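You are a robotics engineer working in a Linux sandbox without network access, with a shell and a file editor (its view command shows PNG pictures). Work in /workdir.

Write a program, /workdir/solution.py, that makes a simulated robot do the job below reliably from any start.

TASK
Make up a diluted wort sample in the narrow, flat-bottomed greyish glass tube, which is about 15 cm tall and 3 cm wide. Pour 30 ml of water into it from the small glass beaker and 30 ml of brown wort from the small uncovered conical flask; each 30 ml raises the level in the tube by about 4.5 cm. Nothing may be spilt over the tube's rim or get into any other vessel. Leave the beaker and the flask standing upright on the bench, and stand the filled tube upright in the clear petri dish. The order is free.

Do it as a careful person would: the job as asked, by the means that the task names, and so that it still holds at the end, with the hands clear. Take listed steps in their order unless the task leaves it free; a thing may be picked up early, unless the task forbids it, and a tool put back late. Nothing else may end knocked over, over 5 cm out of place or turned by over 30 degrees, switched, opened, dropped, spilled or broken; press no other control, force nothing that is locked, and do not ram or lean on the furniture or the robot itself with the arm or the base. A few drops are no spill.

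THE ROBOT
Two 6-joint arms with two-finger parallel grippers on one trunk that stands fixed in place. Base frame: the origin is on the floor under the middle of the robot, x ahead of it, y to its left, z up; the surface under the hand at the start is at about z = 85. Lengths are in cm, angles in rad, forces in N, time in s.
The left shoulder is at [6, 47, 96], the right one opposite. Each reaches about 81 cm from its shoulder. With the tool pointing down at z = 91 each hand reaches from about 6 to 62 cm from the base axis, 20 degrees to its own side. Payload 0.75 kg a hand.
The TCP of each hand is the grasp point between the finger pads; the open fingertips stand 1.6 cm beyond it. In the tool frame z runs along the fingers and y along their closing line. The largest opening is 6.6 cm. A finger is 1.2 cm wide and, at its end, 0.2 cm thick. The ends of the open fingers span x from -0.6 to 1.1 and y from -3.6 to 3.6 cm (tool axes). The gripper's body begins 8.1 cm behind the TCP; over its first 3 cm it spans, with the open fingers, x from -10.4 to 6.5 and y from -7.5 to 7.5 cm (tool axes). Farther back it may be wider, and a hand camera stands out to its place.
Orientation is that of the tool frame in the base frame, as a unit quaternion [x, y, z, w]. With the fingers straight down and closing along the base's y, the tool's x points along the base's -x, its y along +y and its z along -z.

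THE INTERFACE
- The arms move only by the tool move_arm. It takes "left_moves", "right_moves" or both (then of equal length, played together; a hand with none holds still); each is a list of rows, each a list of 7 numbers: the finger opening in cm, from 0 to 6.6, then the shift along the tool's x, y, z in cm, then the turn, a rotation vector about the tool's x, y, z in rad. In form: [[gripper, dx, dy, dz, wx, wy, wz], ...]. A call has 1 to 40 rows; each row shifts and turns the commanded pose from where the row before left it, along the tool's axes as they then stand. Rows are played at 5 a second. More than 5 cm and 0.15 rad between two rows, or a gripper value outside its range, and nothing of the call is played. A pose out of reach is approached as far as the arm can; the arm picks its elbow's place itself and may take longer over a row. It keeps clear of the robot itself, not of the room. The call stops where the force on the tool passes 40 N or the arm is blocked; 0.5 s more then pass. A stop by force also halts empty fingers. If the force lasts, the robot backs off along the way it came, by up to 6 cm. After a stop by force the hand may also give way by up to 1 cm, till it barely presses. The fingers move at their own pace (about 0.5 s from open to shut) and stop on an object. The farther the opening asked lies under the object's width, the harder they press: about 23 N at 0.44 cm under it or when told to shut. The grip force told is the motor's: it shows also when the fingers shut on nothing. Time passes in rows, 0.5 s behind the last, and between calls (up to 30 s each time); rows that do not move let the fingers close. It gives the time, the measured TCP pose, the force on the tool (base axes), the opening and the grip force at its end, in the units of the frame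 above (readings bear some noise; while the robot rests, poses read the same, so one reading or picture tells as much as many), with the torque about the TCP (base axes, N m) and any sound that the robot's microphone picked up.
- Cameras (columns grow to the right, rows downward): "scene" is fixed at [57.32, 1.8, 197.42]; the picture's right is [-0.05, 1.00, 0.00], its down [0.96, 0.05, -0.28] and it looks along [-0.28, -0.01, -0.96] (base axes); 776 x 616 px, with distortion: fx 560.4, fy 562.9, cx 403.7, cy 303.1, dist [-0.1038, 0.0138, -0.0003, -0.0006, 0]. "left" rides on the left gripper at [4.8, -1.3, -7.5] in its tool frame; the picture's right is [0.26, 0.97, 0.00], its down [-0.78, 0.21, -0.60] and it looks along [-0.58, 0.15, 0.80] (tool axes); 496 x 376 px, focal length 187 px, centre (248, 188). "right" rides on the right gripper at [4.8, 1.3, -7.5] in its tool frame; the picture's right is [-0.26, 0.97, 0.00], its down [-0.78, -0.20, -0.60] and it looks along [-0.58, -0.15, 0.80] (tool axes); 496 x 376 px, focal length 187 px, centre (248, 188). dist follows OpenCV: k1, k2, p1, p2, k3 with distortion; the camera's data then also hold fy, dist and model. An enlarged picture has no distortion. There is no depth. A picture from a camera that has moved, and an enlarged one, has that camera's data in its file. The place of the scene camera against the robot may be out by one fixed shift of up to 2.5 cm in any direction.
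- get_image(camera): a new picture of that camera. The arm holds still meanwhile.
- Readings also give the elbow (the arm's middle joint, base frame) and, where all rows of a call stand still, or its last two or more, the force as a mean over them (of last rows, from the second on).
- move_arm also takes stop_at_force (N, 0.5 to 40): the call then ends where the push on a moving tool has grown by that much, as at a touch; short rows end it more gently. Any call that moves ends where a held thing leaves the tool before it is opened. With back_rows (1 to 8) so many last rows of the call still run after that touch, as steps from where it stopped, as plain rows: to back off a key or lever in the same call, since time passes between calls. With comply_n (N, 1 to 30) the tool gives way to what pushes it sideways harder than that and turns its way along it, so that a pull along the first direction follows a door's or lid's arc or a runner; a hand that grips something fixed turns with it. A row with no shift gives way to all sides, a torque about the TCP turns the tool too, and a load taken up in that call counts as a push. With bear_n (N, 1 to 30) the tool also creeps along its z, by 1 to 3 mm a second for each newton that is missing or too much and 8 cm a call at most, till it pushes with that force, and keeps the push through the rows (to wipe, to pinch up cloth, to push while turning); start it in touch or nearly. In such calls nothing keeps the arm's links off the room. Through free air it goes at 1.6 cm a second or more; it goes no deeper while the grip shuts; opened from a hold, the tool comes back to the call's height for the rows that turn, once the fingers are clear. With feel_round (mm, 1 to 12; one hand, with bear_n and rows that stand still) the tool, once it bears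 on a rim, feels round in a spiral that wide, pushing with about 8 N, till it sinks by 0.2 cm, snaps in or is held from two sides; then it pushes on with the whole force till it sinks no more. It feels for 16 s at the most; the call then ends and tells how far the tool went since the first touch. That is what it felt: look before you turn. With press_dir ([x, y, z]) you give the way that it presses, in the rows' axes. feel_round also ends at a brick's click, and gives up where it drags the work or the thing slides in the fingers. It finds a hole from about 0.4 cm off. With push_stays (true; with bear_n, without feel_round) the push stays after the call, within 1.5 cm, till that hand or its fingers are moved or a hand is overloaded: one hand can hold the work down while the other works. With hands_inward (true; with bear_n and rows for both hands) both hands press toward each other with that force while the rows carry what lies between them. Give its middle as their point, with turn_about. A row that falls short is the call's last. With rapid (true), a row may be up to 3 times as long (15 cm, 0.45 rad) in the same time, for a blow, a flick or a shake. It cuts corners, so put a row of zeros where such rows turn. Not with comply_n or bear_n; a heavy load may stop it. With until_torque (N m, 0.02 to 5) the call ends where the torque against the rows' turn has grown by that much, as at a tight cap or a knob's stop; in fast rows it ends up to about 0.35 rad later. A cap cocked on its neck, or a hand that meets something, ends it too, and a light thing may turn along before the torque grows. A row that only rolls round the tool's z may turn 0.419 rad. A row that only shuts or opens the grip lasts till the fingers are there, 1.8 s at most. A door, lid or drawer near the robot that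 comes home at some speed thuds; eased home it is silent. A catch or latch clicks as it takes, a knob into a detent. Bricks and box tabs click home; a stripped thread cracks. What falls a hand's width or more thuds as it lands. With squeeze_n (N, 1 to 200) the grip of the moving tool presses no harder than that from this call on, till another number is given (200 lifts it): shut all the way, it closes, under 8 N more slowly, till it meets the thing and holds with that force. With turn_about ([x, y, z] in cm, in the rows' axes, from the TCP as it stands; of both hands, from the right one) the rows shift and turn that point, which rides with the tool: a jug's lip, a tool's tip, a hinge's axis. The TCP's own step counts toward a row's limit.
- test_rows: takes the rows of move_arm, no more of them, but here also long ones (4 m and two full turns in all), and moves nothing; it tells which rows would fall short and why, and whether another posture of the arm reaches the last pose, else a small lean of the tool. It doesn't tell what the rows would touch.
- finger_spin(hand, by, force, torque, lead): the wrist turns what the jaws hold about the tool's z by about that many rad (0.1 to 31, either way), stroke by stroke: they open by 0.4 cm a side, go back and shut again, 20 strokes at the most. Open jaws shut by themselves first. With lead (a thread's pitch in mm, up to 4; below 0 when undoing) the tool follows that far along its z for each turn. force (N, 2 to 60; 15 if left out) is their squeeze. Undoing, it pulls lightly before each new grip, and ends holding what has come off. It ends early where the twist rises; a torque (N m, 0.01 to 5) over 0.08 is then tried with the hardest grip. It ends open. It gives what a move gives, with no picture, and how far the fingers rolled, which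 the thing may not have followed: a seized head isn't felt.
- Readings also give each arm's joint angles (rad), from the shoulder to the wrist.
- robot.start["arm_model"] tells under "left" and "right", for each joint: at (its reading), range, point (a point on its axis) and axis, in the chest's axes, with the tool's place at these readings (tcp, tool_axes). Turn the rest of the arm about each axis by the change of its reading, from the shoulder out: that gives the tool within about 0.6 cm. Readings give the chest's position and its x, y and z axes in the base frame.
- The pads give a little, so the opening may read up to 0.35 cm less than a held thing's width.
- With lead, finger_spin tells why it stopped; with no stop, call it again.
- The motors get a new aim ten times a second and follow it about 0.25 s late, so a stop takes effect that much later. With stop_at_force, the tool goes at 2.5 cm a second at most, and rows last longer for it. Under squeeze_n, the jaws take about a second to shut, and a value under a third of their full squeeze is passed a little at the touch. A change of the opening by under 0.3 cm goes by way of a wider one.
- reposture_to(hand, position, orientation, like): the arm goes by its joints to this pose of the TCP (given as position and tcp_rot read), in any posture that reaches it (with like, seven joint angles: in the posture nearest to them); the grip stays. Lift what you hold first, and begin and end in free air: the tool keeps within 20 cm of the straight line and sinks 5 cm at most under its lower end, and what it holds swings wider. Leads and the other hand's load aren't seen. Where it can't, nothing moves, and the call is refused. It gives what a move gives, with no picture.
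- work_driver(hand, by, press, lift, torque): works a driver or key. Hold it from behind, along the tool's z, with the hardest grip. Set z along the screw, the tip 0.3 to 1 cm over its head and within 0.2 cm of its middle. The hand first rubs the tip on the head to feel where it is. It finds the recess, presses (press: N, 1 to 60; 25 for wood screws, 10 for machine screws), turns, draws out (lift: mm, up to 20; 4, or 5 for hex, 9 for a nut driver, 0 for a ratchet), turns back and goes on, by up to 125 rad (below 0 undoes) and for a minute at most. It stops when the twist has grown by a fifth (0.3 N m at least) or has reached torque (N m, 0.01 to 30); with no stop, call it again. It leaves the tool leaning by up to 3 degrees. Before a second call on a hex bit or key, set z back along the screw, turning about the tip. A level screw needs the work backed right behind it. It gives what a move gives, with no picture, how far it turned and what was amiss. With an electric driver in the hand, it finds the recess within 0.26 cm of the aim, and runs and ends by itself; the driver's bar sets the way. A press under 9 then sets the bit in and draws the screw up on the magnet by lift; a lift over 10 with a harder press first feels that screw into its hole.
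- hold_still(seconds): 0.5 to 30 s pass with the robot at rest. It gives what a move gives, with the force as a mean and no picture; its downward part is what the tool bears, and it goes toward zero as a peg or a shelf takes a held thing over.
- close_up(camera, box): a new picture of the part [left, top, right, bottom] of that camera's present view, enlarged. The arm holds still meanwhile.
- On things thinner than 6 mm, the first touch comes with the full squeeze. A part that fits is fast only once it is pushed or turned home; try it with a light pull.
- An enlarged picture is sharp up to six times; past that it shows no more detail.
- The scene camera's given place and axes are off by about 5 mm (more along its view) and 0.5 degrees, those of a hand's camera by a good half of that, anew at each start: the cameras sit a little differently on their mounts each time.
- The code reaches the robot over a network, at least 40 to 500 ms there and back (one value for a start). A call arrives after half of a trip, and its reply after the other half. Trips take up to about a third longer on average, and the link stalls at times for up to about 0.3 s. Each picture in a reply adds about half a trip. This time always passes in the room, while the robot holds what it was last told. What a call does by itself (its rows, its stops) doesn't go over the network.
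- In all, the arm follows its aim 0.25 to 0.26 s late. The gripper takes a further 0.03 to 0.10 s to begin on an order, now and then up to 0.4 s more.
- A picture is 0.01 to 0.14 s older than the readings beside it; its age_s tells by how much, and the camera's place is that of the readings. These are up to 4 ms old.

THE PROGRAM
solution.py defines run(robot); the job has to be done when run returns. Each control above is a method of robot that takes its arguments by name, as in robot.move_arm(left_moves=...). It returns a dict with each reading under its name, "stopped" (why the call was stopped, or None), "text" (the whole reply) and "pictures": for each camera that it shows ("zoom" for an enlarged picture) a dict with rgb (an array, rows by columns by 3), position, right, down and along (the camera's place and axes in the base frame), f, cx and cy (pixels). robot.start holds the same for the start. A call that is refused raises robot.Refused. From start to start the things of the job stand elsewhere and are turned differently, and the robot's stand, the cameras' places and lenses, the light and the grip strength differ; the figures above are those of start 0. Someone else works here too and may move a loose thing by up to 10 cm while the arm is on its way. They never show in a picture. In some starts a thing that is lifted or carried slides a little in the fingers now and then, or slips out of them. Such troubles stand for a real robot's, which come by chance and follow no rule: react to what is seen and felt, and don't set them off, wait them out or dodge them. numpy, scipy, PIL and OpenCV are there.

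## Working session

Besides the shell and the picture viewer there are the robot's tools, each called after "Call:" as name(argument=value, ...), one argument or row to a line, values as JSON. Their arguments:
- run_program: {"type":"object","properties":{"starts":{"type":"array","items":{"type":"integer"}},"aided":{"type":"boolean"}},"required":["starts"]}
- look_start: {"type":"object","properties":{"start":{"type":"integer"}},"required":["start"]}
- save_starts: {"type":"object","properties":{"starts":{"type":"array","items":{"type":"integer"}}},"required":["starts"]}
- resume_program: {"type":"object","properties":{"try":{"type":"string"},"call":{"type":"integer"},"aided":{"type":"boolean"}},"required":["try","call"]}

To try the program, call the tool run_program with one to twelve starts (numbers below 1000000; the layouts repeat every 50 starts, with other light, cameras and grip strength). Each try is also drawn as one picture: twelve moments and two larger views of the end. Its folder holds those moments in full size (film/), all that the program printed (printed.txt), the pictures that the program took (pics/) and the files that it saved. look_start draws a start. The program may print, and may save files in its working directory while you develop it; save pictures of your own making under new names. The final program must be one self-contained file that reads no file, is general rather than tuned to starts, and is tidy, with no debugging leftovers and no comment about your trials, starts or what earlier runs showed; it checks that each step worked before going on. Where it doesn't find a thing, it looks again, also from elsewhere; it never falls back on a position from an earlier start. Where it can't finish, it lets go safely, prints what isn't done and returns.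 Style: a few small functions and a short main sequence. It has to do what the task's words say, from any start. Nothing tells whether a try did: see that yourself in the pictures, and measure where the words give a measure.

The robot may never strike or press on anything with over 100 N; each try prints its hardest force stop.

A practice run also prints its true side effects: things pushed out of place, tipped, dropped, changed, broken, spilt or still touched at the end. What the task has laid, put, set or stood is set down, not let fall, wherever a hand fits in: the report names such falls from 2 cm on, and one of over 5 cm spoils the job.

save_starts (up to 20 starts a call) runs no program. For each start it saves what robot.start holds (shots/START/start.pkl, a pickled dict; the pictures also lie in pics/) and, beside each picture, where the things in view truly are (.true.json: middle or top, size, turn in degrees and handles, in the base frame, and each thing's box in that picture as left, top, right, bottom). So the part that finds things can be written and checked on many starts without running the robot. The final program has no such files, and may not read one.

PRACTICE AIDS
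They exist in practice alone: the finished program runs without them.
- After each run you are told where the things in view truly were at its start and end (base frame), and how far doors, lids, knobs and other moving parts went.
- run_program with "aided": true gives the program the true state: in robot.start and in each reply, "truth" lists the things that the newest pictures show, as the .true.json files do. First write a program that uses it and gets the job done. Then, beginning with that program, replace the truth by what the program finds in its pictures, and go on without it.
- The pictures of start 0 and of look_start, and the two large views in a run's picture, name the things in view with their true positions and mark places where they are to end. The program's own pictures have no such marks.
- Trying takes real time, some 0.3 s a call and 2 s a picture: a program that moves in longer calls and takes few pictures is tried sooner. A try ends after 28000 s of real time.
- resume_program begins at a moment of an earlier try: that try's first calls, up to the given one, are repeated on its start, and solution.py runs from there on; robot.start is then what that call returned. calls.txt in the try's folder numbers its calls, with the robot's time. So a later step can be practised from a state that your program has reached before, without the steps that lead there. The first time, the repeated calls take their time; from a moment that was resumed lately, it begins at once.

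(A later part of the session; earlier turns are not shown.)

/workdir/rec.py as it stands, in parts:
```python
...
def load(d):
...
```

```bash
cd /workdir && wc -l main.py rec.py off.py && cat main.py
```

```text
  852 main.py
   43 rec.py
   32 off.py
  927 total
"""Make up a diluted wort sample in the glass tube and stand it in the petri dish.

The arms are first calibrated against the scene camera. The tube is then stood where
both arms reach it. One hand pours while the other hand's camera watches lip and level.
The wort goes in first, so that its colour shows the level of both pours.

Lengths are in cm and angles in rad; poses are 4 x 4 matrices and pixels complex numbers.
A *stance* is [x, y, z, heading, tilt] of a vessel's lip; a *route* is a list of stances.
"""
from dataclasses import dataclass
from functools import cached_property

import cv2
import numpy as np
from numpy import pi, radians
from numpy.linalg import inv, norm
from scipy.optimize import least_squares
from scipy.spatial.transform import Rotation

BENCH = 85.0
CLUTTER_TOP = BENCH + 21        # unknown things on the bench are taken to be this high
LIFT = 17.0                     # a carried vessel passes over the other glassware
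PORTION = 4.5                   # 30 ml raise the level in the tube by this much

UPPER_ARM, FOREARM, WRIST = 30.59, 30.0, 19.97
JOINT_RANGE = np.array([[-2.0, -1.2, 0.2, -2.95, 0.15, -2.95], [2.0, 1.4, 2.8, 2.95, 2.2, 2.95]])
FINGER = np.array([[x, y, z] for xs, thick, z in (((-0.12, 0.82), 0.05, 1.6), ((-2.0, 1.8), 2.2, -3.4))
                   for x in xs for y in (3.25, 3.3 + thick)])
HAND = np.array([[x, s * y, z, r] for x, y, z, r in (                     # balls: x, y, z, radius
    (0.3, 3.5, 1.0, 0.7), (0.2, 3.9, -2, 1.3), (0.4, 4.0, -5, 2.0), (0.4, 5.0, -9, 3.1))
    for s in (1, -1)] + [[0.4, 0, -9, 3.1], [4.3, 0, -9, 2.8], [-8, 0, -9, 3.6],
                         [0, 0, -14, 4], [0, 0, -20, 4]])
UP = np.array([0.0, 0.0, 1.0])
rng = np.random.default_rng(0)


class Mishap(Exception):
    """A step did not work; it is undone and tried again."""


@dataclass(eq=False)
class Glass:
    """A round glass thing: its shape, how it is held and poured, and where it was last seen."""
    name: str
    profile: tuple              # (radius, height) from foot to rim
    rings: tuple                # the circles that show from above
    grip_at: tuple = (0, 0)     # (radius, height) of the grasp point
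    grip_width: float = 0
    pitch: tuple = (0, 0)       # range of the fingers' slope
    lip: float = 0              # radius of the point that it pours over
    onset: float = 0            # tilt at which it is expected to begin to pour
    fall: float = 0             # height of the lip over the tube's mouth while pouring
    step: float = 0             # further tilt from one look at the level to the next
    foot: np.ndarray = None
    spout: float = None

    @property
    def radius(self):
        return max(r for r, _ in self.profile)

    @property
    def height(self):
        return self.profile[-1][1]


# ---------------------------------------------------------------- geometry

def vec(*parts):
    return np.stack(np.broadcast_arrays(*parts), -1).astype(float)


def unit(v):
    return v / (norm(v, axis=-1, keepdims=True) + 1e-9)


def wrap(angle):
    return (angle + pi) % (2 * pi) - pi


def polar(radius, angle, height=0):
    return vec(radius * np.cos(angle), radius * np.sin(angle), height)


def circle(radius, height, n=16):
    return polar(radius, np.arange(n) * 2 * pi / n, height)


def pose(position=(0, 0, 0), a=0, b=0, c=0, axes="ZYZ"):
    """Pose from a position and three Euler angles; arrays give arrays of poses."""
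    angles = vec(a, b, c)
    shape = angles.shape[:-1]
    T = np.tile(np.eye(4), np.broadcast_shapes(np.shape(position)[:-1], shape) + (1, 1))
    T[..., :3, :3] = Rotation.from_euler(axes, angles.reshape(-1, 3)).as_matrix().reshape(shape + (3, 3))
    T[..., :3, 3] = position
    return T


def nudge(x, pivot):
    """A small shift x[:3] and turn x[3:] about a pivot."""
    return pose(x[..., :3] + pivot, x[..., 3], x[..., 4], x[..., 5], "XYZ") @ pose(-pivot)


def lip_pose(stance):
    return pose(stance[..., :3], stance[..., 3], stance[..., 4])


def placed(T, points):
    return points[..., :3] @ np.swapaxes(T[..., :3, :3], -1, -2) + T[..., None, :3, 3]


def blend(a, b, n):
    """n steps from a to b that start and end gently."""
    t = np.arange(1, n + 1)[:, None] / n
    return a + (b - a) * t * t * (3 - 2 * t)


def maximise(score, low, high, n=1500, rounds=7):
    """Random search that narrows in on its best samples. Gives the best one and its score."""
    low, high = np.asarray(low, float), np.asarray(high, float)
    x = rng.uniform(low, high, (n, len(low)))
    for i in range(rounds):
        scores = score(x)
        best = x[np.argsort(-scores)[:15]]
        spread = (high - low) * 0.1 * 0.65 ** i
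        x = np.r_[best, np.clip(rng.normal(np.repeat(best, 15, 0), spread), low, high)]
    return best[0], scores.max()


def sight_gap(eye, targets, centres, radii):
    """By how much the lines of sight from eye to the targets miss a set of balls."""
    ray = (targets - eye)[..., :, None, :]
    to = (centres - eye)[..., None, :, :]
    t = np.clip((to * ray).sum(-1) / (ray * ray).sum(-1), 0, 1)
    return (norm(to - t[..., None] * ray, axis=-1) - radii).min((-1, -2))


# ---------------------------------------------------------------- pictures

def lookup(image, pixels):
    rows, columns = image.shape[:2]
    return image[np.clip(pixels.imag, 0, rows - 1).astype(int), np.clip(pixels.real, 0, columns - 1).astype(int)]


def fill_hull(image, pixels):
    corners = (16 * vec(pixels.real, pixels.imag)).astype(np.int32)
    return cv2.fillConvexPoly(image, cv2.convexHull(corners), 1, shift=4)


class Picture:
    def __init__(self, data, correction):
        self.rgb, self.data = data["rgb"], data
        camera = pose(data["position"])
        camera[:3, :3] = np.c_[data["right"], data["down"], data["along"]]
        camera = correction @ camera
        self.eye, self.axes = camera[:3, 3], camera[:3, :3]
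        self._edges = {}

    def pixels(self, points):
        x, y, z = np.moveaxis((points - self.eye) @ self.axes, -1, 0)
        x, y, d = x / np.maximum(z, 0.1), y / np.maximum(z, 0.1), self.data
        k1, k2 = d.get("dist", (0, 0))[:2]
        r2 = x * x + y * y
        bend = 1 + r2 * (k1 + k2 * r2)
        return d["cx"] + d["f"] * x * bend + 1j * (d["cy"] + d.get("fy", d["f"]) * y * bend)

    def scale(self, point):
        """Pixels per cm at a point."""
        return self.data["f"] / ((point - self.eye) @ self.axes[:, 2])

    def read(self, image, points):
        return lookup(image, self.pixels(points))

    def gradient(self, blur):
        grey = cv2.GaussianBlur(np.log(self.rgb.mean(2, dtype=np.float32) + 30), (0, 0), blur)
        return (cv2.Scharr(grey, -1, 1, 0) + 1j * cv2.Scharr(grey, -1, 0, 1)) / 32

    def edges(self, blur):
        """Doubled edge directions, of length near 1 on any edge that stands out of the grain."""
        if blur not in self._edges:
            g = self.gradient(0.8)
            e = -g * g / (abs(g) ** 2 + (3 * np.percentile(abs(g), 30) + 0.002) ** 2)
            e = cv2.GaussianBlur(e.real, (0, 0), blur) + 1j * cv2.GaussianBlur(e.imag, (0, 0), blur)
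            self._edges[blur] = np.pad(e[1:-1, 1:-1], 1)
        return self._edges[blur]

    @cached_property
    def bench(self):
        """Mask of the bare bench: the largest bright region without edges."""
        grey = cv2.cvtColor(self.rgb, cv2.COLOR_RGB2GRAY)
        plain = (abs(self.gradient(1.2)) < 0.016) & (grey > 0.8 * cv2.threshold(grey, 0, 1, cv2.THRESH_OTSU)[0])
        plain = cv2.morphologyEx(plain.astype(np.uint8), cv2.MORPH_OPEN, np.ones((7, 7)))
        labels = cv2.connectedComponents(plain, connectivity=4)[1]
        return (labels == np.bincount(labels.ravel(), plain.ravel()).argmax()).astype(np.uint8)

    @cached_property
    def tint(self):
        """Log colour relative to the bench's."""
        colour = np.log(cv2.GaussianBlur(self.rgb.astype(np.float32), (0, 0), 1) + 10)
        return colour - np.median(colour[self.bench > 0], 0)

    @cached_property
    def black(self):
        """1 where the picture is as dark as the robot."""
        value = self.rgb.max(2)
        return np.clip(2.5 - 4 * (value / max(np.percentile(value, 90), 1)), 0, 1).astype(np.float32)


def contours(rings, walls, foot, axis, eye, n):
    """Circles and side outlines of a round thing as seen from eye, for many feet and axes."""
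    foot, axis = foot[..., None, :], axis[..., None, :]
    rise = ((eye - foot) * axis).sum(-1, keepdims=True)
    out = eye - foot - rise * axis
    u, v = unit(out), np.cross(axis, unit(out))
    t = np.linspace(0, 1, n + 1)[:, None]
    curves = [(r, h, 2 * pi * t) for r, h in rings]
    for (r0, h0), (r1, h1) in zip(walls, walls[1:]):
        if h1 - h0 > 2:
            r = r0 + (r1 - r0) * (rise - h0) / (h1 - h0)
            graze = np.arccos(np.clip(r / norm(out, axis=-1, keepdims=True), -1, 1))
            curves += [(r0 + (r1 - r0) * t[::3], h0 + (h1 - h0) * t[::3], a) for a in (graze, -graze)]
    return [foot + h * axis + r * (np.cos(a) * u + np.sin(a) * v) for r, h, a in curves]


def agreement(picture, curves, blur, hidden=None):
    """How well curves in space follow the picture's edges: about 0 by chance, 1 at best."""
    total = seen = whole = 0
    for curve in curves:
        pixels = picture.pixels(curve)
        along, pixels = pixels[..., 2:] - pixels[..., :-2], pixels[..., 1:-1]
        length = abs(along) + 1e-6
        shown = 1 if hidden is None else 1 - lookup(hidden, pixels)
        total += (shown * (lookup(picture.edges(blur), pixels) * np.conj(along ** 2)).real / length).sum(-1)
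        seen += (shown * length).sum(-1)
        whole += length.sum(-1)
    return total / np.maximum(seen, 0.5 * whole)


def standing_match(picture, glass, feet, blur, n=60, hidden=None):
    walls = glass.profile if glass.name == "tube" else ()
    return agreement(picture, contours(glass.rings, walls, feet, UP, picture.eye, n), blur, hidden)


def likely_feet(picture, glass, others):
    """The three places on the bench where a wide picture looks most like the thing."""
    feet = vec(*np.mgrid[22:82:0.3, -60:80:0.3], BENCH).reshape(-1, 3)
    near_bench = cv2.dilate(picture.bench, np.ones((71, 71)))
    feet = feet[picture.read(np.pad(near_bench[1:-1, 1:-1], 1), feet) > 0]
    for other in others:
        feet = feet[norm(feet - other.foot, axis=1) > other.radius + glass.radius - 1]

    def share(mask, radius, height):
        return picture.read(mask, feet[:, None] + circle(radius, height, 12)).mean(1)

    red, green, blue = np.moveaxis(picture.tint, -1, 0)
    warm = red - blue
    if glass.name == "flask":
        colour = share((warm > 0.3) & (green - blue > 0.12), 2.8, 3) - share(warm > 0.3, 5.2, 2)
    elif glass.name == "beaker":
        colour = share((warm < -0.04) & (warm > -0.3) & (green > -0.7), 1.8, 2.5)
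    elif glass.name == "tube":
        colour = share((warm > -0.1) & (green < -0.1) & (green > -0.9), 1.0, 7)
    else:
        colour = share((abs(warm) < 0.1) & (green > -0.35), 3.2, 0)
    free = np.minimum(share(picture.bench, glass.radius + 2.5, glass.height / 2), 0.6)
    scores = standing_match(picture, glass, feet, 1.0, 24) + 0.5 * (colour + free)
    for _ in range(3):
        if scores.max(initial=0) > 0.7:
            foot = feet[scores.argmax()]
            scores[norm(feet - foot, axis=1) < 3] = 0
            yield foot


def fit_standing(picture, glass, near):
    """The foot of the thing if it stands upright near that place, else None."""
    hand = cv2.morphologyEx(picture.black.round(), cv2.MORPH_OPEN, np.ones((21, 21)))
    hand = cv2.dilate(hand, np.ones((9, 9)))
    foot, score = maximise(lambda feet: standing_match(picture, glass, feet, 2.0, hidden=hand),
                           near - (1.5, 1.5, 0), near + (1.5, 1.5, 0))
    log("fit", glass.name, foot, round(score, 2))
    return foot if score > 0.33 else None


def beaker_rim(spout, angles):
    """Points of the beaker's rim, at angles from its spout."""
    return polar(3.8 + 0.48 * np.exp(-(angles / 0.21) ** 2), spout + angles, 9.5)


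def find_spout(picture, foot):
    headings = radians(np.arange(360.0))[:, None]
    rims = foot + beaker_rim(headings, np.linspace(-0.25, 0.25, 21))
    return headings[agreement(picture, [rims], 2.0).argmax(), 0]


def find_fingertips(picture, tool, tips):
    """Pixels of two points inside the open fingers, by matching their outlines; None if unclear."""
    scale, pixels, costs = picture.scale(tool[:3, 3]), picture.pixels(placed(tool, tips)), []
    half, reach = int(1.4 * scale), np.arange(-int(5.5 * scale), int(5.5 * scale))
    shifts = reach + 1j * reach[:, None]
    for side, pixel in zip((1, -1), pixels):
        corner = pixel - half * (1 + 1j)
        shape = fill_hull(np.zeros((2 * half, 2 * half), np.float32),
                          picture.pixels(placed(tool, FINGER * (1, side, 1))) - corner)
        cost = cv2.matchTemplate(picture.black, shape, cv2.TM_SQDIFF) / shape.sum()
        costs.append(lookup(np.pad(cost, 1, constant_values=9), corner + shifts))
    slack = np.ones((int(scale), int(scale)))
    best = [(cost + cv2.erode(other, slack)).argmin() for cost, other in zip(costs, costs[::-1])]
    log("tips", [round(float(cost.flat[i]), 2) for cost, i in zip(costs, best)])
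    if max(cost.flat[i] for cost, i in zip(costs, best)) < 0.2:
        return pixels + shifts.flat[best]


def liquid_level(picture, foot):
    """Height of the brown liquid in the tube, read where its surface meets the far wall."""
    heights = np.arange(0, 14, 0.05)
    away = np.arctan2(*(foot - picture.eye)[1::-1]) + np.linspace(-0.8, 0.8, 15)
    colour = np.log(picture.read(picture.rgb, foot + polar(1.45, away, heights[:, None])) + 10.0)
    warm = np.percentile(colour[..., 0] - colour[..., 1], 30, axis=1)
    warm -= np.median(warm[heights > 11])
    full = np.median(warm[heights < 1])
    return heights[np.cumsum(warm - max(0.5 * full, 0.04)).argmax()]


# ---------------------------------------------------------------- arms

class Arm:
    """One arm, moved by its true joint angles: the readings plus the calibrated offsets."""

    def __init__(self, lab, name, side):
        self.lab, self.name, self.side = lab, name, side
        self.shoulder = np.array([6.0, 47.0 * side, 96.0])
        self.offsets = np.zeros(6)
        self.lead = np.zeros(6)         # how far the command runs ahead, against friction and sag
        self.opening = 6.6
        self.command, self.goal = self.reading, self.joints(self.reading)
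        self.lens = (inv(self.reading) @ np.r_[lab.robot.start["pictures"][name]["position"], 1])[:3]

    def forward(self, q):
        q = np.moveaxis(q, -1, 0)
        return (pose(self.shoulder, q[0], q[1]) @ pose(UPPER_ARM * UP, 0, q[2])
                @ pose(FOREARM * UP, *q[3:]) @ pose(WRIST * UP))

    def joints(self, tool):
        wrist = tool[..., :3, 3] - WRIST * tool[..., :3, 2] - self.shoulder
< truncated lines 349-519 >
...aximum(beside, z - BENCH - glass.height))
        return (gap - radii).min(-1)


# ---------------------------------------------------------------- calibration

TIPS = np.array([[0.35, 3.5, 0.8], [0.35, -3.5, 0.8]])


def showing_poses(lab, arm):
    """Poses as unlike each other as can be that show the fingertips against the bare bench."""
    wide = lab.wide["scene"]
    x, y, z, yaw, pitch, roll = rng.uniform((30, -10, 112, -1, -0.3, -1), (50, 28, 135, 1, 0.8, 1), (6000, 6)).T
    y = y * arm.side
    tools = pose(vec(x, y, z), arm.bearing((x, y)) + yaw, pi / 2 + pitch, roll)
    hand, tips = placed(tools, HAND), placed(tools, TIPS)
    tools = tools[(arm.ease(tools) > 1) & ((hand[..., 2] - HAND[:, 3]).min(1) > CLUTTER_TOP + 4)
                  & (wide.read(lab.room, tips).min(1) > 3) & (sight_gap(wide.eye, tips, hand[:, 6:], HAND[6:, 3]) > 1.5)]
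    postures = arm.joints(tools) * (2, 3, 2, 0.6, 1.5, 0.3)
    novelty = norm(postures - postures.mean(0), axis=1) + 9
    for _ in range(min(16, len(tools))):
        i = novelty.argmax()
        novelty = np.minimum(novelty, norm(postures - postures[i], axis=1))
        yield tools[i]


def calibrate(lab):
    """Fit the offsets of all joints and the scene camera's true place to pictures of the fingertips."""
    eye = lab.look("scene").eye
    lab.map_clutter([])
    sightings = []
    for arm in lab.arms:
        found = []
        for tool in showing_poses(lab, arm):
            arm.swing(tool)
            picture = lab.zoom("scene", arm.tool[:3, 3], 9)
            pixels = find_fingertips(picture, arm.tool, TIPS)
            if pixels is not None:
                found.append((arm, arm.joints(arm.reading), picture, pixels))
            if len(found) == 8:
                break
        arm.park()
        if len(found) < 5:
            raise Mishap(f"the {arm.name} fingertips were not seen")
        sightings += found

    def misfit(x):
        errors = [x / np.r_[[1.3] * 3, [0.006] * 3, [0.02, 0.02, 0.02, 0.05, 0.05, 0.05] * 2]]
        for arm, q, picture, pixels in sightings:
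            offsets = x[6:].reshape(2, 6)[lab.arms.index(arm)]
            tips = placed(inv(nudge(x[:6], eye)) @ arm.forward(q + offsets), TIPS)
            error = (picture.pixels(tips) - pixels) / picture.scale(tips[0]) / 0.07
            errors += [error.real, error.imag]
        return np.concatenate(errors)

    x = least_squares(misfit, np.zeros(18), loss="soft_l1", f_scale=2).x
    log("calib", x[:3], np.degrees(x[3:]), (0.07 * misfit(x)[18:]).std().round(3))
    lab.scene_correction = nudge(x[:6], eye)
    lab.arms[0].offsets, lab.arms[1].offsets = x[6:].reshape(2, 6)


# ---------------------------------------------------------------- planning

def standing(glass, foot, heading, lift=0):
    """Stance of an upright vessel on or over the bench."""
    return vec(*np.moveaxis(foot + polar(glass.lip, heading, glass.height + lift), -1, 0), heading, 0)


def pouring(tube, glass, heading):
    """Stances that bring a vessel from upright, behind the tube, to the end of a pour."""
    return [vec(*np.moveaxis(tube.foot + polar(-back, heading, tube.height + rise), -1, 0), heading, tilt)
            for back, rise, tilt in ((6, glass.height + 1, 0), (3, 6, 0.6 * glass.onset),
                                     (0.2, glass.fall + 1.2, glass.onset - 0.27), (0.2, glass.fall, glass.onset + 0.2))]


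def body_pose(glass):
    """Pose of a vessel's foot in the frame of its lip."""
    return pose((-glass.lip, 0, -glass.height))


def grasp_pose(glass, yaw, pitch):
    """Pose of the tool in the frame of the lip."""
    return body_pose(glass) @ pose((-glass.grip_at[0], 0, glass.grip_at[1]), yaw, pi / 2 + pitch)


def plan(lab, glass, ending):
    """Choose arm, grasp and route to take up a vessel and bring it to the stances ending(heading, lift)."""
    shell = placed(body_pose(glass), np.concatenate([circle(r, h, 6) for r, h in glass.profile[::len(glass.profile) - 1]]))

    def build(arm, x):
        pitch, start, end, lift, end_lift = x.T
        yaw = arm.side * pi / 2
        start = arm.bearing(glass.foot) + start - yaw
        end = arm.bearing(ending(0, 0)[-1]) + end - yaw
        route = [standing(glass, glass.foot, start), standing(glass, glass.foot, start, lift)] + ending(end, end_lift)
        return grasp_pose(glass, yaw, pitch), np.array(route)

    def merit(arm, x):
        grasp, route = build(arm, x)
        lips = lip_pose(np.concatenate([np.linspace(a, b, 9 if i == 1 else 4)
                                        for i, (a, b) in enumerate(zip(route, route[1:]))]))
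        tools = lips @ grasp
        at_tube = (np.arange(len(lips)) > 16)[:, None]
        hand = np.where(at_tube, 9, lab.clearance(placed(tools, HAND), HAND[:, 3], [glass]))
        load = lab.clearance(placed(lips, shell), 0, [glass, lab.dish, lab.tube])
        load[:13] = np.minimum(load[:13], lab.clearance(placed(lips[:13], shell), 0, [glass, lab.dish]))
        margins = np.array([arm.ease(tools).min(0), hand.min(0) / 2.5 + 0.2, load[3:].min(0) / 2 + 0.2])
        if glass.spout is not None:
            off = abs(wrap(route[0, :, 3] - glass.spout))
            margins = np.r_[margins, [np.minimum(off - 0.6, pi - 0.3 - off) / 0.35]]
        wishes = 0.01 * (x[:, 3] + x[:, 4] - 2 * LIFT) - 0.04 * abs(x[:, 1] - x[:, 2]) - 0.2 * abs(x[:, 0] - np.mean(glass.pitch))
        return np.minimum(margins, 1).min(0) + 0.1 * np.minimum(margins, 2).mean(0) + wishes

    options = [(arm, *maximise(lambda x: merit(arm, x), (glass.pitch[0], -1.5, -1.2, 6, 6),
                               (glass.pitch[1], 1.5, 1.2, LIFT, LIFT))) for arm in lab.arms]
    arm, x, score = max(options, key=lambda option: option[2])
    log("plan", glass.name, [(a.name, v, round(s, 2)) for a, v, s in options])
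    if score < 0:
        raise Mishap(f"there is no free way to handle the {glass.name}")
    return Carrier(lab, arm, glass, *build(arm, x))


def pouring_place(lab):
    """A free place for the tube that both arms reach; its present one if that is about as good."""
    def merit(feet):
        margins = [(lab.wide["scene"].read(lab.room, feet) - 3) / 3,
                   (lab.clearance(feet[:, None], 0, [lab.tube, lab.dish]) - 4) / 6,
                   (norm(feet - lab.dish.foot, axis=1) - 7) / 3]
        margins += [(76 - norm((feet - arm.shoulder)[:, :2], axis=1)) / 9 for arm in lab.arms]
        return np.minimum(np.min(margins, 0), 1) - 0.005 * norm(feet - (38, 0, BENCH), axis=1)

    foot, score = maximise(merit, (30, -20, BENCH), (55, 20, BENCH))
    log("station", foot, score, merit(lab.tube.foot[None]))
    return lab.tube.foot if merit(lab.tube.foot[None])[0] > score - 0.2 else foot


def watching_pose(lab, arm, pourer):
    """A pose of the free hand whose camera sees the whole tube and the pouring lip from the side."""
    foot, heading = lab.tube.foot, pourer.route[-1][3]
    busy = placed(lip_pose(pourer.route[2:]) @ pourer.grasp, HAND).reshape(-1, 3)
    radii = np.tile(HAND[:, 3], len(pourer.route) - 2)

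    def build(x):
        azimuth, distance, height, pitch = x.T
        lens = foot + polar(distance, heading + azimuth, height)
        return pose(lens, heading + azimuth + pi - 0.2 * arm.side, pi / 2 + pitch) @ pose(-arm.lens)

    def merit(x):
        tools = build(x)
        hand, lens = placed(tools, HAND), placed(tools, arm.lens[None])
        apart = (norm(hand[:, :, None] - busy, axis=-1) - HAND[:, 3:] - radii).min((1, 2))
        sight = sight_gap(lens, foot + np.outer((0, 8, 15), UP), busy[-2 * len(HAND):], radii[-2 * len(HAND):])
        ray = foot + (lens - foot) * np.linspace(0.15, 0.6, 8)[:, None]
        margins = [arm.ease(tools), (apart - 2) / 4, sight + 1.5, lab.clearance(hand, HAND[:, 3]) / 3,
                   lab.clearance(ray, 0, [lab.tube, lab.dish]) / 2.5]
        return np.minimum(np.min(margins, 0), 1) - norm((abs(x) - (1.0, 21, 30, 1.0)) * (0.6, 0.04, 0.04, 1), axis=1)

    x, score = maximise(merit, (-2, 18, 26, 0.8), (2, 28, 34, 1.15))
    log("watch", x, round(score, 2))
    if arm.ease(build(x)) < 0:
        raise Mishap("the free hand cannot watch the tube")
    return build(x)


# ---------------------------------------------------------------- handling

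class Carrier:
    """An arm that takes a vessel along a route. Used in a with block, at whose end the vessel
    stands on the bench again and the arm is parked, whatever has happened."""

    def __init__(self, lab, arm, glass, grasp, route):
        self.lab, self.arm, self.glass, self.grasp, self.route = lab, arm, glass, grasp, route
        self.stance, self.passed, self.holding = route[1], 1, False

    def move(self, stance, speed=10):
        change = stance - self.stance
        seconds = max(norm(change[:3]) / speed, norm(change[3:]) / 0.3)
        way, self.stance = blend(self.stance, stance, int(5 * seconds) + 2), stance
        try:
            self.arm.play(self.arm.joints(lip_pose(way) @ self.grasp))
        except Mishap:
            lip = self.arm.tool @ inv(self.grasp)
            self.stance = way[norm(lip_pose(way) - lip, axis=(1, 2)).argmin()]
            raise
        finally:
            lost = self.holding and self.arm.width < 0.25 * self.glass.grip_width
            self.holding &= not lost
        if lost:
            raise Mishap(f"the {self.glass.name} slipped from the fingers")

    def go(self, index):
        """Along the route, forward or back, to the stance of that index."""
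        while self.passed != index:
            following = self.passed + np.sign(index - self.passed)
            self.move(self.route[following])
            self.passed = following

    def hover(self, stance, height):
        self.move(stance + (0, 0, height, 0, 0))
        self.arm.settle()

    def take(self):
        arm, glass = self.arm, self.glass
        arm.swing(lip_pose(self.stance) @ self.grasp)
        self.hover(self.route[0], 5)
        planned = glass.foot
        if not self.lab.confirm(glass, planned):
            raise Mishap(f"the {glass.name} has been moved")
        self.route[:2, :3] += glass.foot - planned
        self.hover(self.route[0], 4)
        self.move(self.route[0], 4)
        arm.settle()
        mark("before grip", self)
        arm.set_jaws(0, squeeze_n=6)
        arm.set_jaws(0, squeeze_n=200)
        mark("gripped", self)
        if not -0.65 < arm.width - glass.grip_width < 0.8:
            raise Mishap(f"the grip on the {glass.name} missed")
        self.holding = True
        self.move(self.route[1], 7)
        mark("lifted", self)

    def set_down(self, stance):
        self.hover(stance, 2.5)
        self.move(stance, 2)
        self.arm.settle()
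        self.move(stance - (0, 0, 0.4, 0, 0), 2)
        mark("down", self)
        self.holding = False
        self.arm.set_jaws(self.arm.width + 0.6, self.arm.width + 1.5, 6.6)
        mark("released", self)

    def __enter__(self):
        return self

    def __exit__(self, *error):
        if self.holding:
            self.move(self.route[self.passed])
            self.go(1)
            self.set_down(self.route[0])
        self.arm.set_jaws(6.6)
        self.move(self.route[self.passed])
        self.arm.park()


def fit_held(carrier, pictures):
    """Measure how the vessel sits in the hand, and correct the grasp by it."""
    glass = carrier.glass
    body = carrier.arm.tool @ inv(carrier.grasp) @ body_pose(glass)
    rim = glass.height * UP

    def match(x):
        T = body @ nudge(x, rim)
        return np.mean([agreement(p, contours(glass.rings[-1:], glass.profile, T[:, :3, 3], T[:, :3, 2], p.eye, 48), 2.0)
                        for p in pictures], 0)

    reach = np.array([1.0, 1.0, 1.0, 0.12, 0.12, 0])
    x, score = maximise(match, -reach, reach, 4000)
    log("held", x[:3], np.degrees(x[3:5]), round(score, 2))
    mark("held", carrier, body=body, eyes=[(p.eye, p.axes) for p in pictures])


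def stand_tube(lab, place, marker=None):
    """Stand the tube at a place on the bench; marker is a thing that has to be there still."""
    if norm(place - lab.tube.foot) < 1:
        return
    with plan(lab, lab.tube, lambda heading, lift: [standing(lab.tube, place, heading, h) for h in (lift, 0)]) as hand:
        hand.take()
        hand.go(2)
        if marker and not lab.confirm(marker, place):
            raise Mishap(f"the {marker.name} has been moved")
        hand.set_down(hand.route[3])
    lab.survey()


def pour(lab, glass, target):
    """Pour from a vessel till the liquid in the tube stands at the target height."""
    stand_tube(lab, pouring_place(lab))
    tube = lab.tube
    with plan(lab, glass, lambda heading, lift: pouring(tube, glass, heading)) as hand:
        watcher, = (arm for arm in lab.arms if arm is not hand.arm)
        view = watching_pose(lab, watcher, hand)
        hand.take()
        hand.go(2)
        watcher.swing(view)
        try:
            lab.look(watcher.name)
            picture = lab.zoom(watcher.name, tube.foot + 12 * UP, 12)
            seen, score = maximise(lambda feet: standing_match(picture, tube, feet, 2.0), tube.foot - 1.5, tube.foot + 1.5, 4000)
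            log("tube from hand", seen - tube.foot, round(score, 2))

            def side_view():
                picture = lab.zoom(watcher.name, tube.foot + 12 * UP, 12)
                picture.eye += tube.foot - seen
                return picture

            hand.go(4)
            hand.arm.settle()
            fit_held(hand, [side_view(), lab.zoom("scene", tube.foot + 17 * UP, 10)])
            stance, level = np.r_[hand.route[5, :4], hand.stance[4]], 0
            for i in range(90):
                before, level = level, liquid_level(side_view(), tube.foot)
                mark("level %.2f" % level, hand)
                if level > target - 0.3 or stance[4] > glass.onset + 0.25:
                    break
                if stance[4] < glass.onset - 0.1:
                    stance = stance + (0, 0, 0, 0, 0.035)
                elif level - before < 0.25:
                    stance = stance + (0, 0, 0, 0, glass.step)
                hand.arm.correct()
                hand.move(stance, 3)
                if i == 4:
                    fit_held(hand, [side_view(), lab.zoom("scene", tube.foot + 17 * UP, 10)])
            hand.move(hand.route[4])
            mark("final level %.2f" % liquid_level(side_view(), tube.foot), hand)
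        finally:
            watcher.park()
    lab.survey()


def log(*a): pass
def mark(*a, **k): pass


def run(robot):
    lab = Lab(robot)
    for arm in lab.arms:
        arm.park()
    calibrate(lab)
    lab.survey()
    for step in (lambda: pour(lab, lab.flask, PORTION), lambda: pour(lab, lab.beaker, 2 * PORTION),
                 lambda: stand_tube(lab, lab.dish.foot, lab.dish)):
        for attempt in range(3):
            try:
                step()
                break
            except Mishap as why:
                print(why)
                lab.survey()
```

```bash
cd /workdir && cat rec.py off.py && ls runs && nproc
```

```text
"""Development only: records every call of a try, and loads the record again."""
import pickle, numpy as np, cv2, glob, os
np.set_printoptions(precision=2,suppress=True,linewidth=190)
NAMES={'tube':'comparison tube','beaker':'small beaker','flask':'small wort flask','dish':'petri dish'}
class Rec:
    def __init__(s,robot):
        s.r=robot; s.start=robot.start; s.Refused=robot.Refused; s.n=0; s.tag=''; s.truth={}; s.f=open('rec.pkl','wb'); s.see(robot.start); s.last=robot.start
    def see(s,r):
        for t in r.get('truth') or []:
            for k,v in NAMES.items():
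                if t['name']==v: s.truth[k]=t
    def note(s,kind,**kw):
        pickle.dump(dict(n=s.n,call=kind,tag=s.tag,truth=dict(s.truth),**kw),s.f); s.f.flush()
    def __getattr__(s,name):
        def call(**kw):
            s.n+=1
            r=getattr(s.r,name)(**kw); s.see(r)
            if 'left_position' in r: s.last=r
            for k,p in (r.get('pictures') or {}).items(): p['id']=f'{s.n:03d}_{k}'
            pics={k:{a:b for a,b in p.items() if a!='rgb'} for k,p in (r.get('pictures') or {}).items()}
            ex=[l for l in r['text'].split('\n') if not l.startswith(('left_','right_','chest','clock','stops so far')) and 'joints allow' not in l]
            if (ex or r['stopped']) and not pics: print(f'   #{s.n} {name} TEXT',ex,r['stopped'])
            s.note(name,kw=kw,pics=pics,read={k:v for k,v in s.last.items() if k not in('pictures','truth','arm_model')})
            return r
        return call
def load(d):
    out=[]
    with open(d+'/rec.pkl','rb') as f:
        while True:
            try: out.append(pickle.load(f))
            except EOFError: break
    files=iter(sorted((f for f in glob.glob(d+'/pics/*.png') if '/000_' not in f),key=lambda f:int(os.path.basename(f).split('_')[0])))
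    for e in out:
        e['dir']=d
        if e.get('pics'): e['file']=next(files)
    return out
def pic(e):
    p=dict(list(e['pics'].values())[0]); p['rgb']=cv2.imread(e['file'])[...,::-1].copy(); return p
def sheet(ims,cols,w,out='m.png'):
    ims=[cv2.resize(i,(w,int(i.shape[0]*w/i.shape[1])),interpolation=cv2.INTER_AREA if w<i.shape[1] else cv2.INTER_CUBIC) for i in ims]
    h=max(i.shape[0] for i in ims); ims=[np.pad(i,((0,h-i.shape[0]),(0,0),(0,0))) for i in ims]
    while len(ims)%cols: ims.append(ims[0]*0)
    cv2.imwrite(out,np.vstack([np.hstack(ims[i:i+cols]) for i in range(0,len(ims),cols)]))
"""offline: planner on the saved starts, with true places"""
import sys,time,numpy as np,cv2,cam,main as M
from rec import NAMES,sheet
class Fake:
    def __init__(s,d): s.start=d
    def get_image(s,camera): return s.start
def setup(s):
    d,t=cam.load(s); lab=M.Lab(Fake(d)); w=lab.look('scene')
    for g in lab.things:
        x=[a for a in t if a['name']==NAMES[g.name]][0]; g.foot=np.r_[x['centre'][:2],85.]
        if g.name=='beaker': g.spout=np.radians(x['yaw']+180)
    f,_=M.maximise(lambda F:M.standing_match(w,lab.tube,F,1.),lab.tube.foot-(3,3,0),lab.tube.foot+(3,3,0))
    lab.scene_correction=M.pose(lab.tube.foot-f); lab.look('scene'); lab.map_clutter(lab.things); return lab
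if __name__=='__main__':
  for s in map(int,sys.argv[1:]):
    lab=setup(s); o=[]
    def log(k,*a):
        if k=='plan':
            b=max(a[1],key=lambda v:v[2]); o.append(f'{a[0][0]} {b[0][0]} {b[1].round(1)} {b[2]}')
        elif k=='station': o.append(f'S {a[0][:2].round()} {a[1]:.2f}')
        else: o.append(f'w {a[0][0]:.1f} {a[1]}')
    M.log=log; t0=time.time()
    try:
        for g in (lab.flask,lab.beaker,None):
            P=M.pouring_place(lab) if g else lab.dish.foot
            if g is lab.beaker: o.pop()
            if P is not lab.tube.foot:
                M.plan(lab,lab.tube,lambda h,l:[M.standing(lab.tube,P,h,z) for z in (l,0)]); lab.tube.foot=P
            if g:
                c=M.plan(lab,g,lambda h,l:M.pouring(lab.tube,g,h)); M.watching_pose(lab,[a for a in lab.arms if a is not c.arm][0],c)
    except M.Mishap as e: o.append('FAIL')
    print(s,' | '.join(' '.join(x.split()) for x in o),round(time.time()-t0),flush=True)
003_start0
004_start0
005_start0
006_start0
007_start0
008_start0
009_start50
010_start1
010_start50
011_start10
011_start13
011_start14
011_start16
011_start19
011_start2
011_start21
011_start26
011_start3
011_start32
011_start35
011_start5
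012_start13
012_start14
012_start2
012_start21
2
```

```bash
cd /workdir && sed -n 325,520p main.py
```

```text
class Arm:
    """One arm, moved by its true joint angles: the readings plus the calibrated offsets."""

    def __init__(self, lab, name, side):
        self.lab, self.name, self.side = lab, name, side
        self.shoulder = np.array([6.0, 47.0 * side, 96.0])
        self.offsets = np.zeros(6)
        self.lead = np.zeros(6)         # how far the command runs ahead, against friction and sag
        self.opening = 6.6
        self.command, self.goal = self.reading, self.joints(self.reading)
        self.lens = (inv(self.reading) @ np.r_[lab.robot.start["pictures"][name]["position"], 1])[:3]

    def forward(self, q):
        q = np.moveaxis(q, -1, 0)
        return (pose(self.shoulder, q[0], q[1]) @ pose(UPPER_ARM * UP, 0, q[2])
                @ pose(FOREARM * UP, *q[3:]) @ pose(WRIST * UP))

    def joints(self, tool):
        wrist = tool[..., :3, 3] - WRIST * tool[..., :3, 2] - self.shoulder
        span = norm(wrist, axis=-1)
        elbow = np.arccos(np.clip((span ** 2 - UPPER_ARM ** 2 - FOREARM ** 2) / (2 * UPPER_ARM * FOREARM), -1, 1))
        turn = np.arctan2(wrist[..., 1], wrist[..., 0])
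        lean = np.arccos(wrist[..., 2] / span) - np.arcsin(FOREARM * np.sin(elbow) / span)
        rest = np.swapaxes(pose(a=turn, b=lean + elbow)[..., :3, :3], -1, -2) @ tool[..., :3, :3]
        return vec(turn, lean, elbow, np.arctan2(rest[..., 1, 2], rest[..., 0, 2]),
                   np.arccos(np.clip(rest[..., 2, 2], -1, 1)), np.arctan2(rest[..., 2, 1], -rest[..., 2, 0]))

    def ease(self, tool):
        """1 or more for a pose well within reach, below 0 for one out of reach."""
        q = self.joints(tool)
        span = norm(tool[..., :3, 3] - WRIST * tool[..., :3, 2] - self.shoulder, axis=-1)
        room = np.minimum(q - JOINT_RANGE[0], JOINT_RANGE[1] - q).min(-1)
        return np.minimum(room / 0.25, (UPPER_ARM + FOREARM - 0.5 - span) / 2)

    def bearing(self, point):
        return np.arctan2(point[1] - self.shoulder[1], point[0] - self.shoulder[0])

    @property
    def reading(self):
        T = pose(self.lab.state[self.name + "_position"])
        T[:3, :3] = Rotation.from_quat(self.lab.state[self.name + "_tcp_rot"]).as_matrix()
        return T

    @property
    def tool(self):
        return self.forward(self.joints(self.reading) + self.offsets)

    @property
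    def width(self):
        return self.lab.state[self.name + "_grip_width"]

    def play(self, path, **options):
        """Go through a list of joint angles, one a row."""
        for first in range(0, len(path), 40):
            part = np.array(path[first:first + 40])
            poses = self.forward(part - self.offsets + self.lead)
            steps = inv(np.r_[[self.command], poses[:-1]]) @ poses
            rows = np.c_[np.full(len(part), self.opening), steps[:, :3, 3],
                         Rotation.from_matrix(steps[:, :3, :3]).as_rotvec()]
            reply = self.lab.state = self.lab.robot.move_arm(**{self.name + "_moves": rows.tolist()}, **options)
            self.command, self.goal = poses[-1], part[-1]
            if reply["stopped"] or "out of reach" in reply["text"]:
                self.command, self.goal, self.lead = self.reading, self.joints(self.tool), np.zeros(6)
                raise Mishap(reply["stopped"] or f"the {self.name} hand fell short")

    def swing(self, tool):
        """Move the empty hand through free air."""
        self.goal, self.lead = self.goal + self.lead, np.zeros(6)
        way = self.forward(np.linspace(self.goal, self.joints(tool), 21))
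        steps = inv(way[:-1]) @ way[1:]
        pace = max(norm(steps[:, :3, 3], axis=1).max() / 4, Rotation.from_matrix(steps[:, :3, :3]).magnitude().max() / 0.135)
        self.play(blend(self.goal, self.joints(tool), int(30 * pace) + 2))

    def correct(self):
        """Take the present error into the lead; gives that error at the fingertips."""
        self.lead = np.clip(self.lead + 0.8 * (self.goal - self.joints(self.tool)), -0.05, 0.05)
        return norm((self.forward(self.goal) - self.tool)[:3, 3])

    def settle(self):
        for _ in range(5):
            if self.correct() < 0.2:
                break
            self.play([self.goal])

    def set_jaws(self, *openings, **options):
        for self.opening in openings:
            self.play([self.goal] * 3, **options)

    def park(self):
        self.swing(pose((14, 25 * self.side, 118), -1.2 * self.side, pi))


# ---------------------------------------------------------------- the bench

class Lab:
    """The robot and what it knows of the bench."""

    def __init__(self, robot):
        self.robot, self.state = robot, robot.start
        self.arms = [Arm(self, "left", 1), Arm(self, "right", -1)]
        self.scene_correction = np.eye(4)
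        self.wide = {}                  # each camera's last whole picture
        self.clutter = self.room = None
        self.flask = Glass("flask", ((4.2, 0), (4.2, 1.8), (1.7, 11.0), (1.7, 13.9), (1.9, 14.2)),
                           ((4.1, 1.2), (1.82, 14.1)), grip_at=(0, 12.1), grip_width=3.3, pitch=(0.17, 0.33),
                           lip=1.85, onset=radians(82), fall=2.2, step=radians(0.5))
        self.beaker = Glass("beaker", ((3.4, 0), (3.4, 8.8), (3.8, 9.5)),
                            ((3.38, 8.8), (3.8, 9.5)), grip_at=(3.3, 7.7), grip_width=0.8, pitch=(0.75, 1.0),
                            lip=3.8, onset=radians(66), fall=1.3, step=radians(0.8))
        self.dish = Glass("dish", ((4.4, 0), (4.4, 1.4)), ((4.33, 1.4),))
        self.tube = Glass("tube", ((1.56, 0), (1.56, 15)), ((1.56, 0), (1.56, 15)),
                          grip_at=(0, 12.5), grip_width=2.9, pitch=(0.17, 1.0))
        self.things = [self.flask, self.beaker, self.dish, self.tube]

    def correction(self, camera):
        return next((arm.tool @ inv(arm.reading) for arm in self.arms if arm.name == camera), self.scene_correction)

    def look(self, camera):
        data = self.robot.get_image(camera=camera)["pictures"][camera]
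        self.wide[camera] = Picture(data, self.correction(camera))
        return self.wide[camera]

    def zoom(self, camera, point, radius):
        """A close-up of what lies within radius of a point; the camera stands as at its last look."""
        wide = self.wide[camera]
        size = np.array(wide.rgb.shape[1::-1])
        half = size * np.clip(radius * wide.scale(point) / size[1], 1 / 12, 1 / 2)
        pixel = wide.pixels(point)
        middle = np.clip((pixel.real, pixel.imag), half, size - half)
        reply = self.robot.close_up(camera=camera, box=np.r_[middle - half, middle + half].tolist())
        return Picture(reply["pictures"]["zoom"], self.correction(camera))

    def confirm(self, glass, near, camera="scene"):
        """Whether the thing stands near that place; if so, note exactly where."""
        picture = self.zoom(camera, near + UP * glass.height / 2, 10)
        foot = fit_standing(picture, glass, near)
        if foot is not None:
            glass.foot = foot
            return picture

    def search(self, things, camera):
        """Look for the things all over one camera's view; gives those that were not found."""
        wide, missing = self.look(camera), []
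        for glass in things:
            others = [other for other in self.things[:min(self.things.index(glass), 2)]
                      if other.foot is not None and other not in missing]
            pictures = (self.confirm(glass, foot, camera) for foot in likely_feet(wide, glass, others))
            picture = next(filter(None, pictures), None)
            if picture is None:
                missing.append(glass)
            elif glass is self.beaker:
                glass.spout = find_spout(picture, glass.foot)
        return missing

    def survey(self):
        """Find all four things, with the hands' cameras where the scene camera fails, and map the rest."""
        missing = self.search(self.things, "scene")
        for arm, turn in [(arm, turn) for turn in (0.8, 0.3, -0.3) for arm in self.arms]:
            if missing:
                arm.swing(pose(arm.shoulder + polar(30, -turn * arm.side, 24), -turn * arm.side, pi - 0.15))
                missing = self.search(missing, arm.name)
                arm.park()
        if missing:
            raise Mishap("not seen standing on the bench: " + ", ".join(glass.name for glass in missing))
        self.map_clutter(self.things)

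    def map_clutter(self, known):
        """Distances in the scene picture to unknown things (clutter), and to those or the bench's edge (room)."""
        wide = self.wide["scene"]
        free = wide.bench.copy()
        for glass in known:
            fill_hull(free, wide.pixels(glass.foot + np.concatenate([circle(r + 2, h) for r, h in glass.profile])))
        free = cv2.morphologyEx(free, cv2.MORPH_CLOSE, np.ones((9, 9)))
        rows, columns = np.nonzero(free)
        top = cv2.erode(fill_hull(np.zeros_like(free), columns + 1j * rows), np.ones((15, 15)))
        taken = top & (1 - free)
        inside, outside, self.room = (cv2.distanceTransform(mask, cv2.DIST_L2, 5) / wide.scale(vec(45, 10, BENCH))
                                      for mask in (taken, 1 - taken, free))
        self.clutter = outside - inside + 1

    def clearance(self, centres, radii, ignore=()):
        """The least gap between a set of balls and what stands on the bench."""
        wide, z = self.wide["scene"], centres[..., 2]
        beside = np.maximum(wide.read(self.clutter, centres), wide.read(self.clutter, centres * (1, 1, 0) + BENCH * UP))
        gap = np.maximum(beside, z - CLUTTER_TOP)
        for glass in self.things:
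            if glass not in ignore and glass.foot is not None:
                radius, height = np.transpose(glass.profile)
                beside = norm((centres - glass.foot)[..., :2], axis=-1) - np.interp(z - BENCH, height, radius)
                gap = np.minimum(gap, np.maximum(beside, z - BENCH - glass.height))
        return (gap - radii).min(-1)


# ---------------------------------------------------------------- calibration

TIPS = np.array([[0.35, 3.5, 0.8], [0.35, -3.5, 0.8]])
```

```bash
cd /workdir && python3 -c "
import rec
E=rec.load('runs/010_start1')
print(len(E))
for e in (E[2],E[len(E)//2]):
    print(e['call'],e['tag'])
    for k,v in e['truth'].items(): print('  ',k,v)
"; cat solution.py | head -60
```

```text
import sys; sys.path.insert(0,'/workdir')
from lib import *
from rec import Rec
rad=np.radians
def run(robot):
    r=Rec(robot); sc=robot.start['pictures']['scene']; rng=np.random.default_rng(0)
    def to(side,T):
        q=ik(side,T,np.array([0,0,0,0,1.5,0])); k=-SIDE[side]
        if q[4]<0: q[3:]=wrap(q[3:]*[1,-1,1]+[np.pi,0,np.pi])
        try: r.reposture_to(hand=side,position=T[:3,3].tolist(),orientation=Rot.from_matrix(T[:3,:3]).as_quat().tolist(),like=np.insert(q*[k,1,1,k,1,k],2,0).tolist())
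        except robot.Refused as e: print(e)
    def zoom(P):
        u=project(sc,P); hs=np.array([776,616])/12; u=np.clip(u,hs,[776,616]-hs)
        r.close_up(camera='scene',box=np.r_[u-hs,u+hs].tolist())
    home=lambda s: pose((14,25*SIDE[s],117),aim(-1.2*SIDE[s],np.pi/2))
    def rand(L):
        while True:
            p=rng.uniform([30,-15,104],[48,25,124]); b=np.arctan2(p[1]-47,p[0]-6)
            T=pose(p,aim(b+rng.uniform(-.9,.9),rng.uniform(0.1,1.4 if L else .7))@rz(rng.uniform(-1.4,1.4)))
            q=ik('left',T,np.array([0,0,0,0,1.5,0]))
            P=(T@np.array([[0,0,L+2,1],[6.5,0,-7,1],[0,7.5,-7,1],[0,-7.5,-7,1],[-10,0,-7,1]]).T).T
            if q is not None and q[4]>.3 and q[4]<2 and q[2]>.6 and abs(q[3])<2.6 and abs(q[5])<2.8 and P[:,2].min()>107 and P[:,0].max()<52: return T
    for s in SIDE: to(s,home(s))
    r.move_arm(left_moves=[[0]*7])
    for i in range(12):
        T=rand(0); r.tag=''; to('left',T); r.tag='tip left'; zoom(r.last['left_position'])
    r.tag=''; to('left',home('left')); r.move_arm(left_moves=[[6.6]+[0]*6])
    r.tag='wide'; r.get_image(camera='scene')
    for k in range(2):
        r.tag=''; c=r.truth['tube']['centre']; G=pose((c[0],c[1],108),aim(np.arctan2(c[1]-47,c[0]-6),1.3)); to('left',G)
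    d=G[:3,:3].T@[0,0,-1.03]
    r.move_arm(left_moves=[[6.6,*d,0,0,0]]*10+[[6.6]+[0]*6]*3+[[0]*7]*3+[[0,*-d,0,0,0]]*22)
    for i in range(36):
        r.tag='held'; to('left',rand(13))Traceback (most recent call last):
  File "<string>", line 3, in <module>
    E=rec.load('runs/010_start1')
  File "/workdir/rec.py", line 28, in load
    with open(d+'/rec.pkl','rb') as f:
         ~~~~^^^^^^^^^^^^^^^^^^^
FileNotFoundError: [Errno 2] No such file or directory: 'runs/010_start1/rec.pkl'
```

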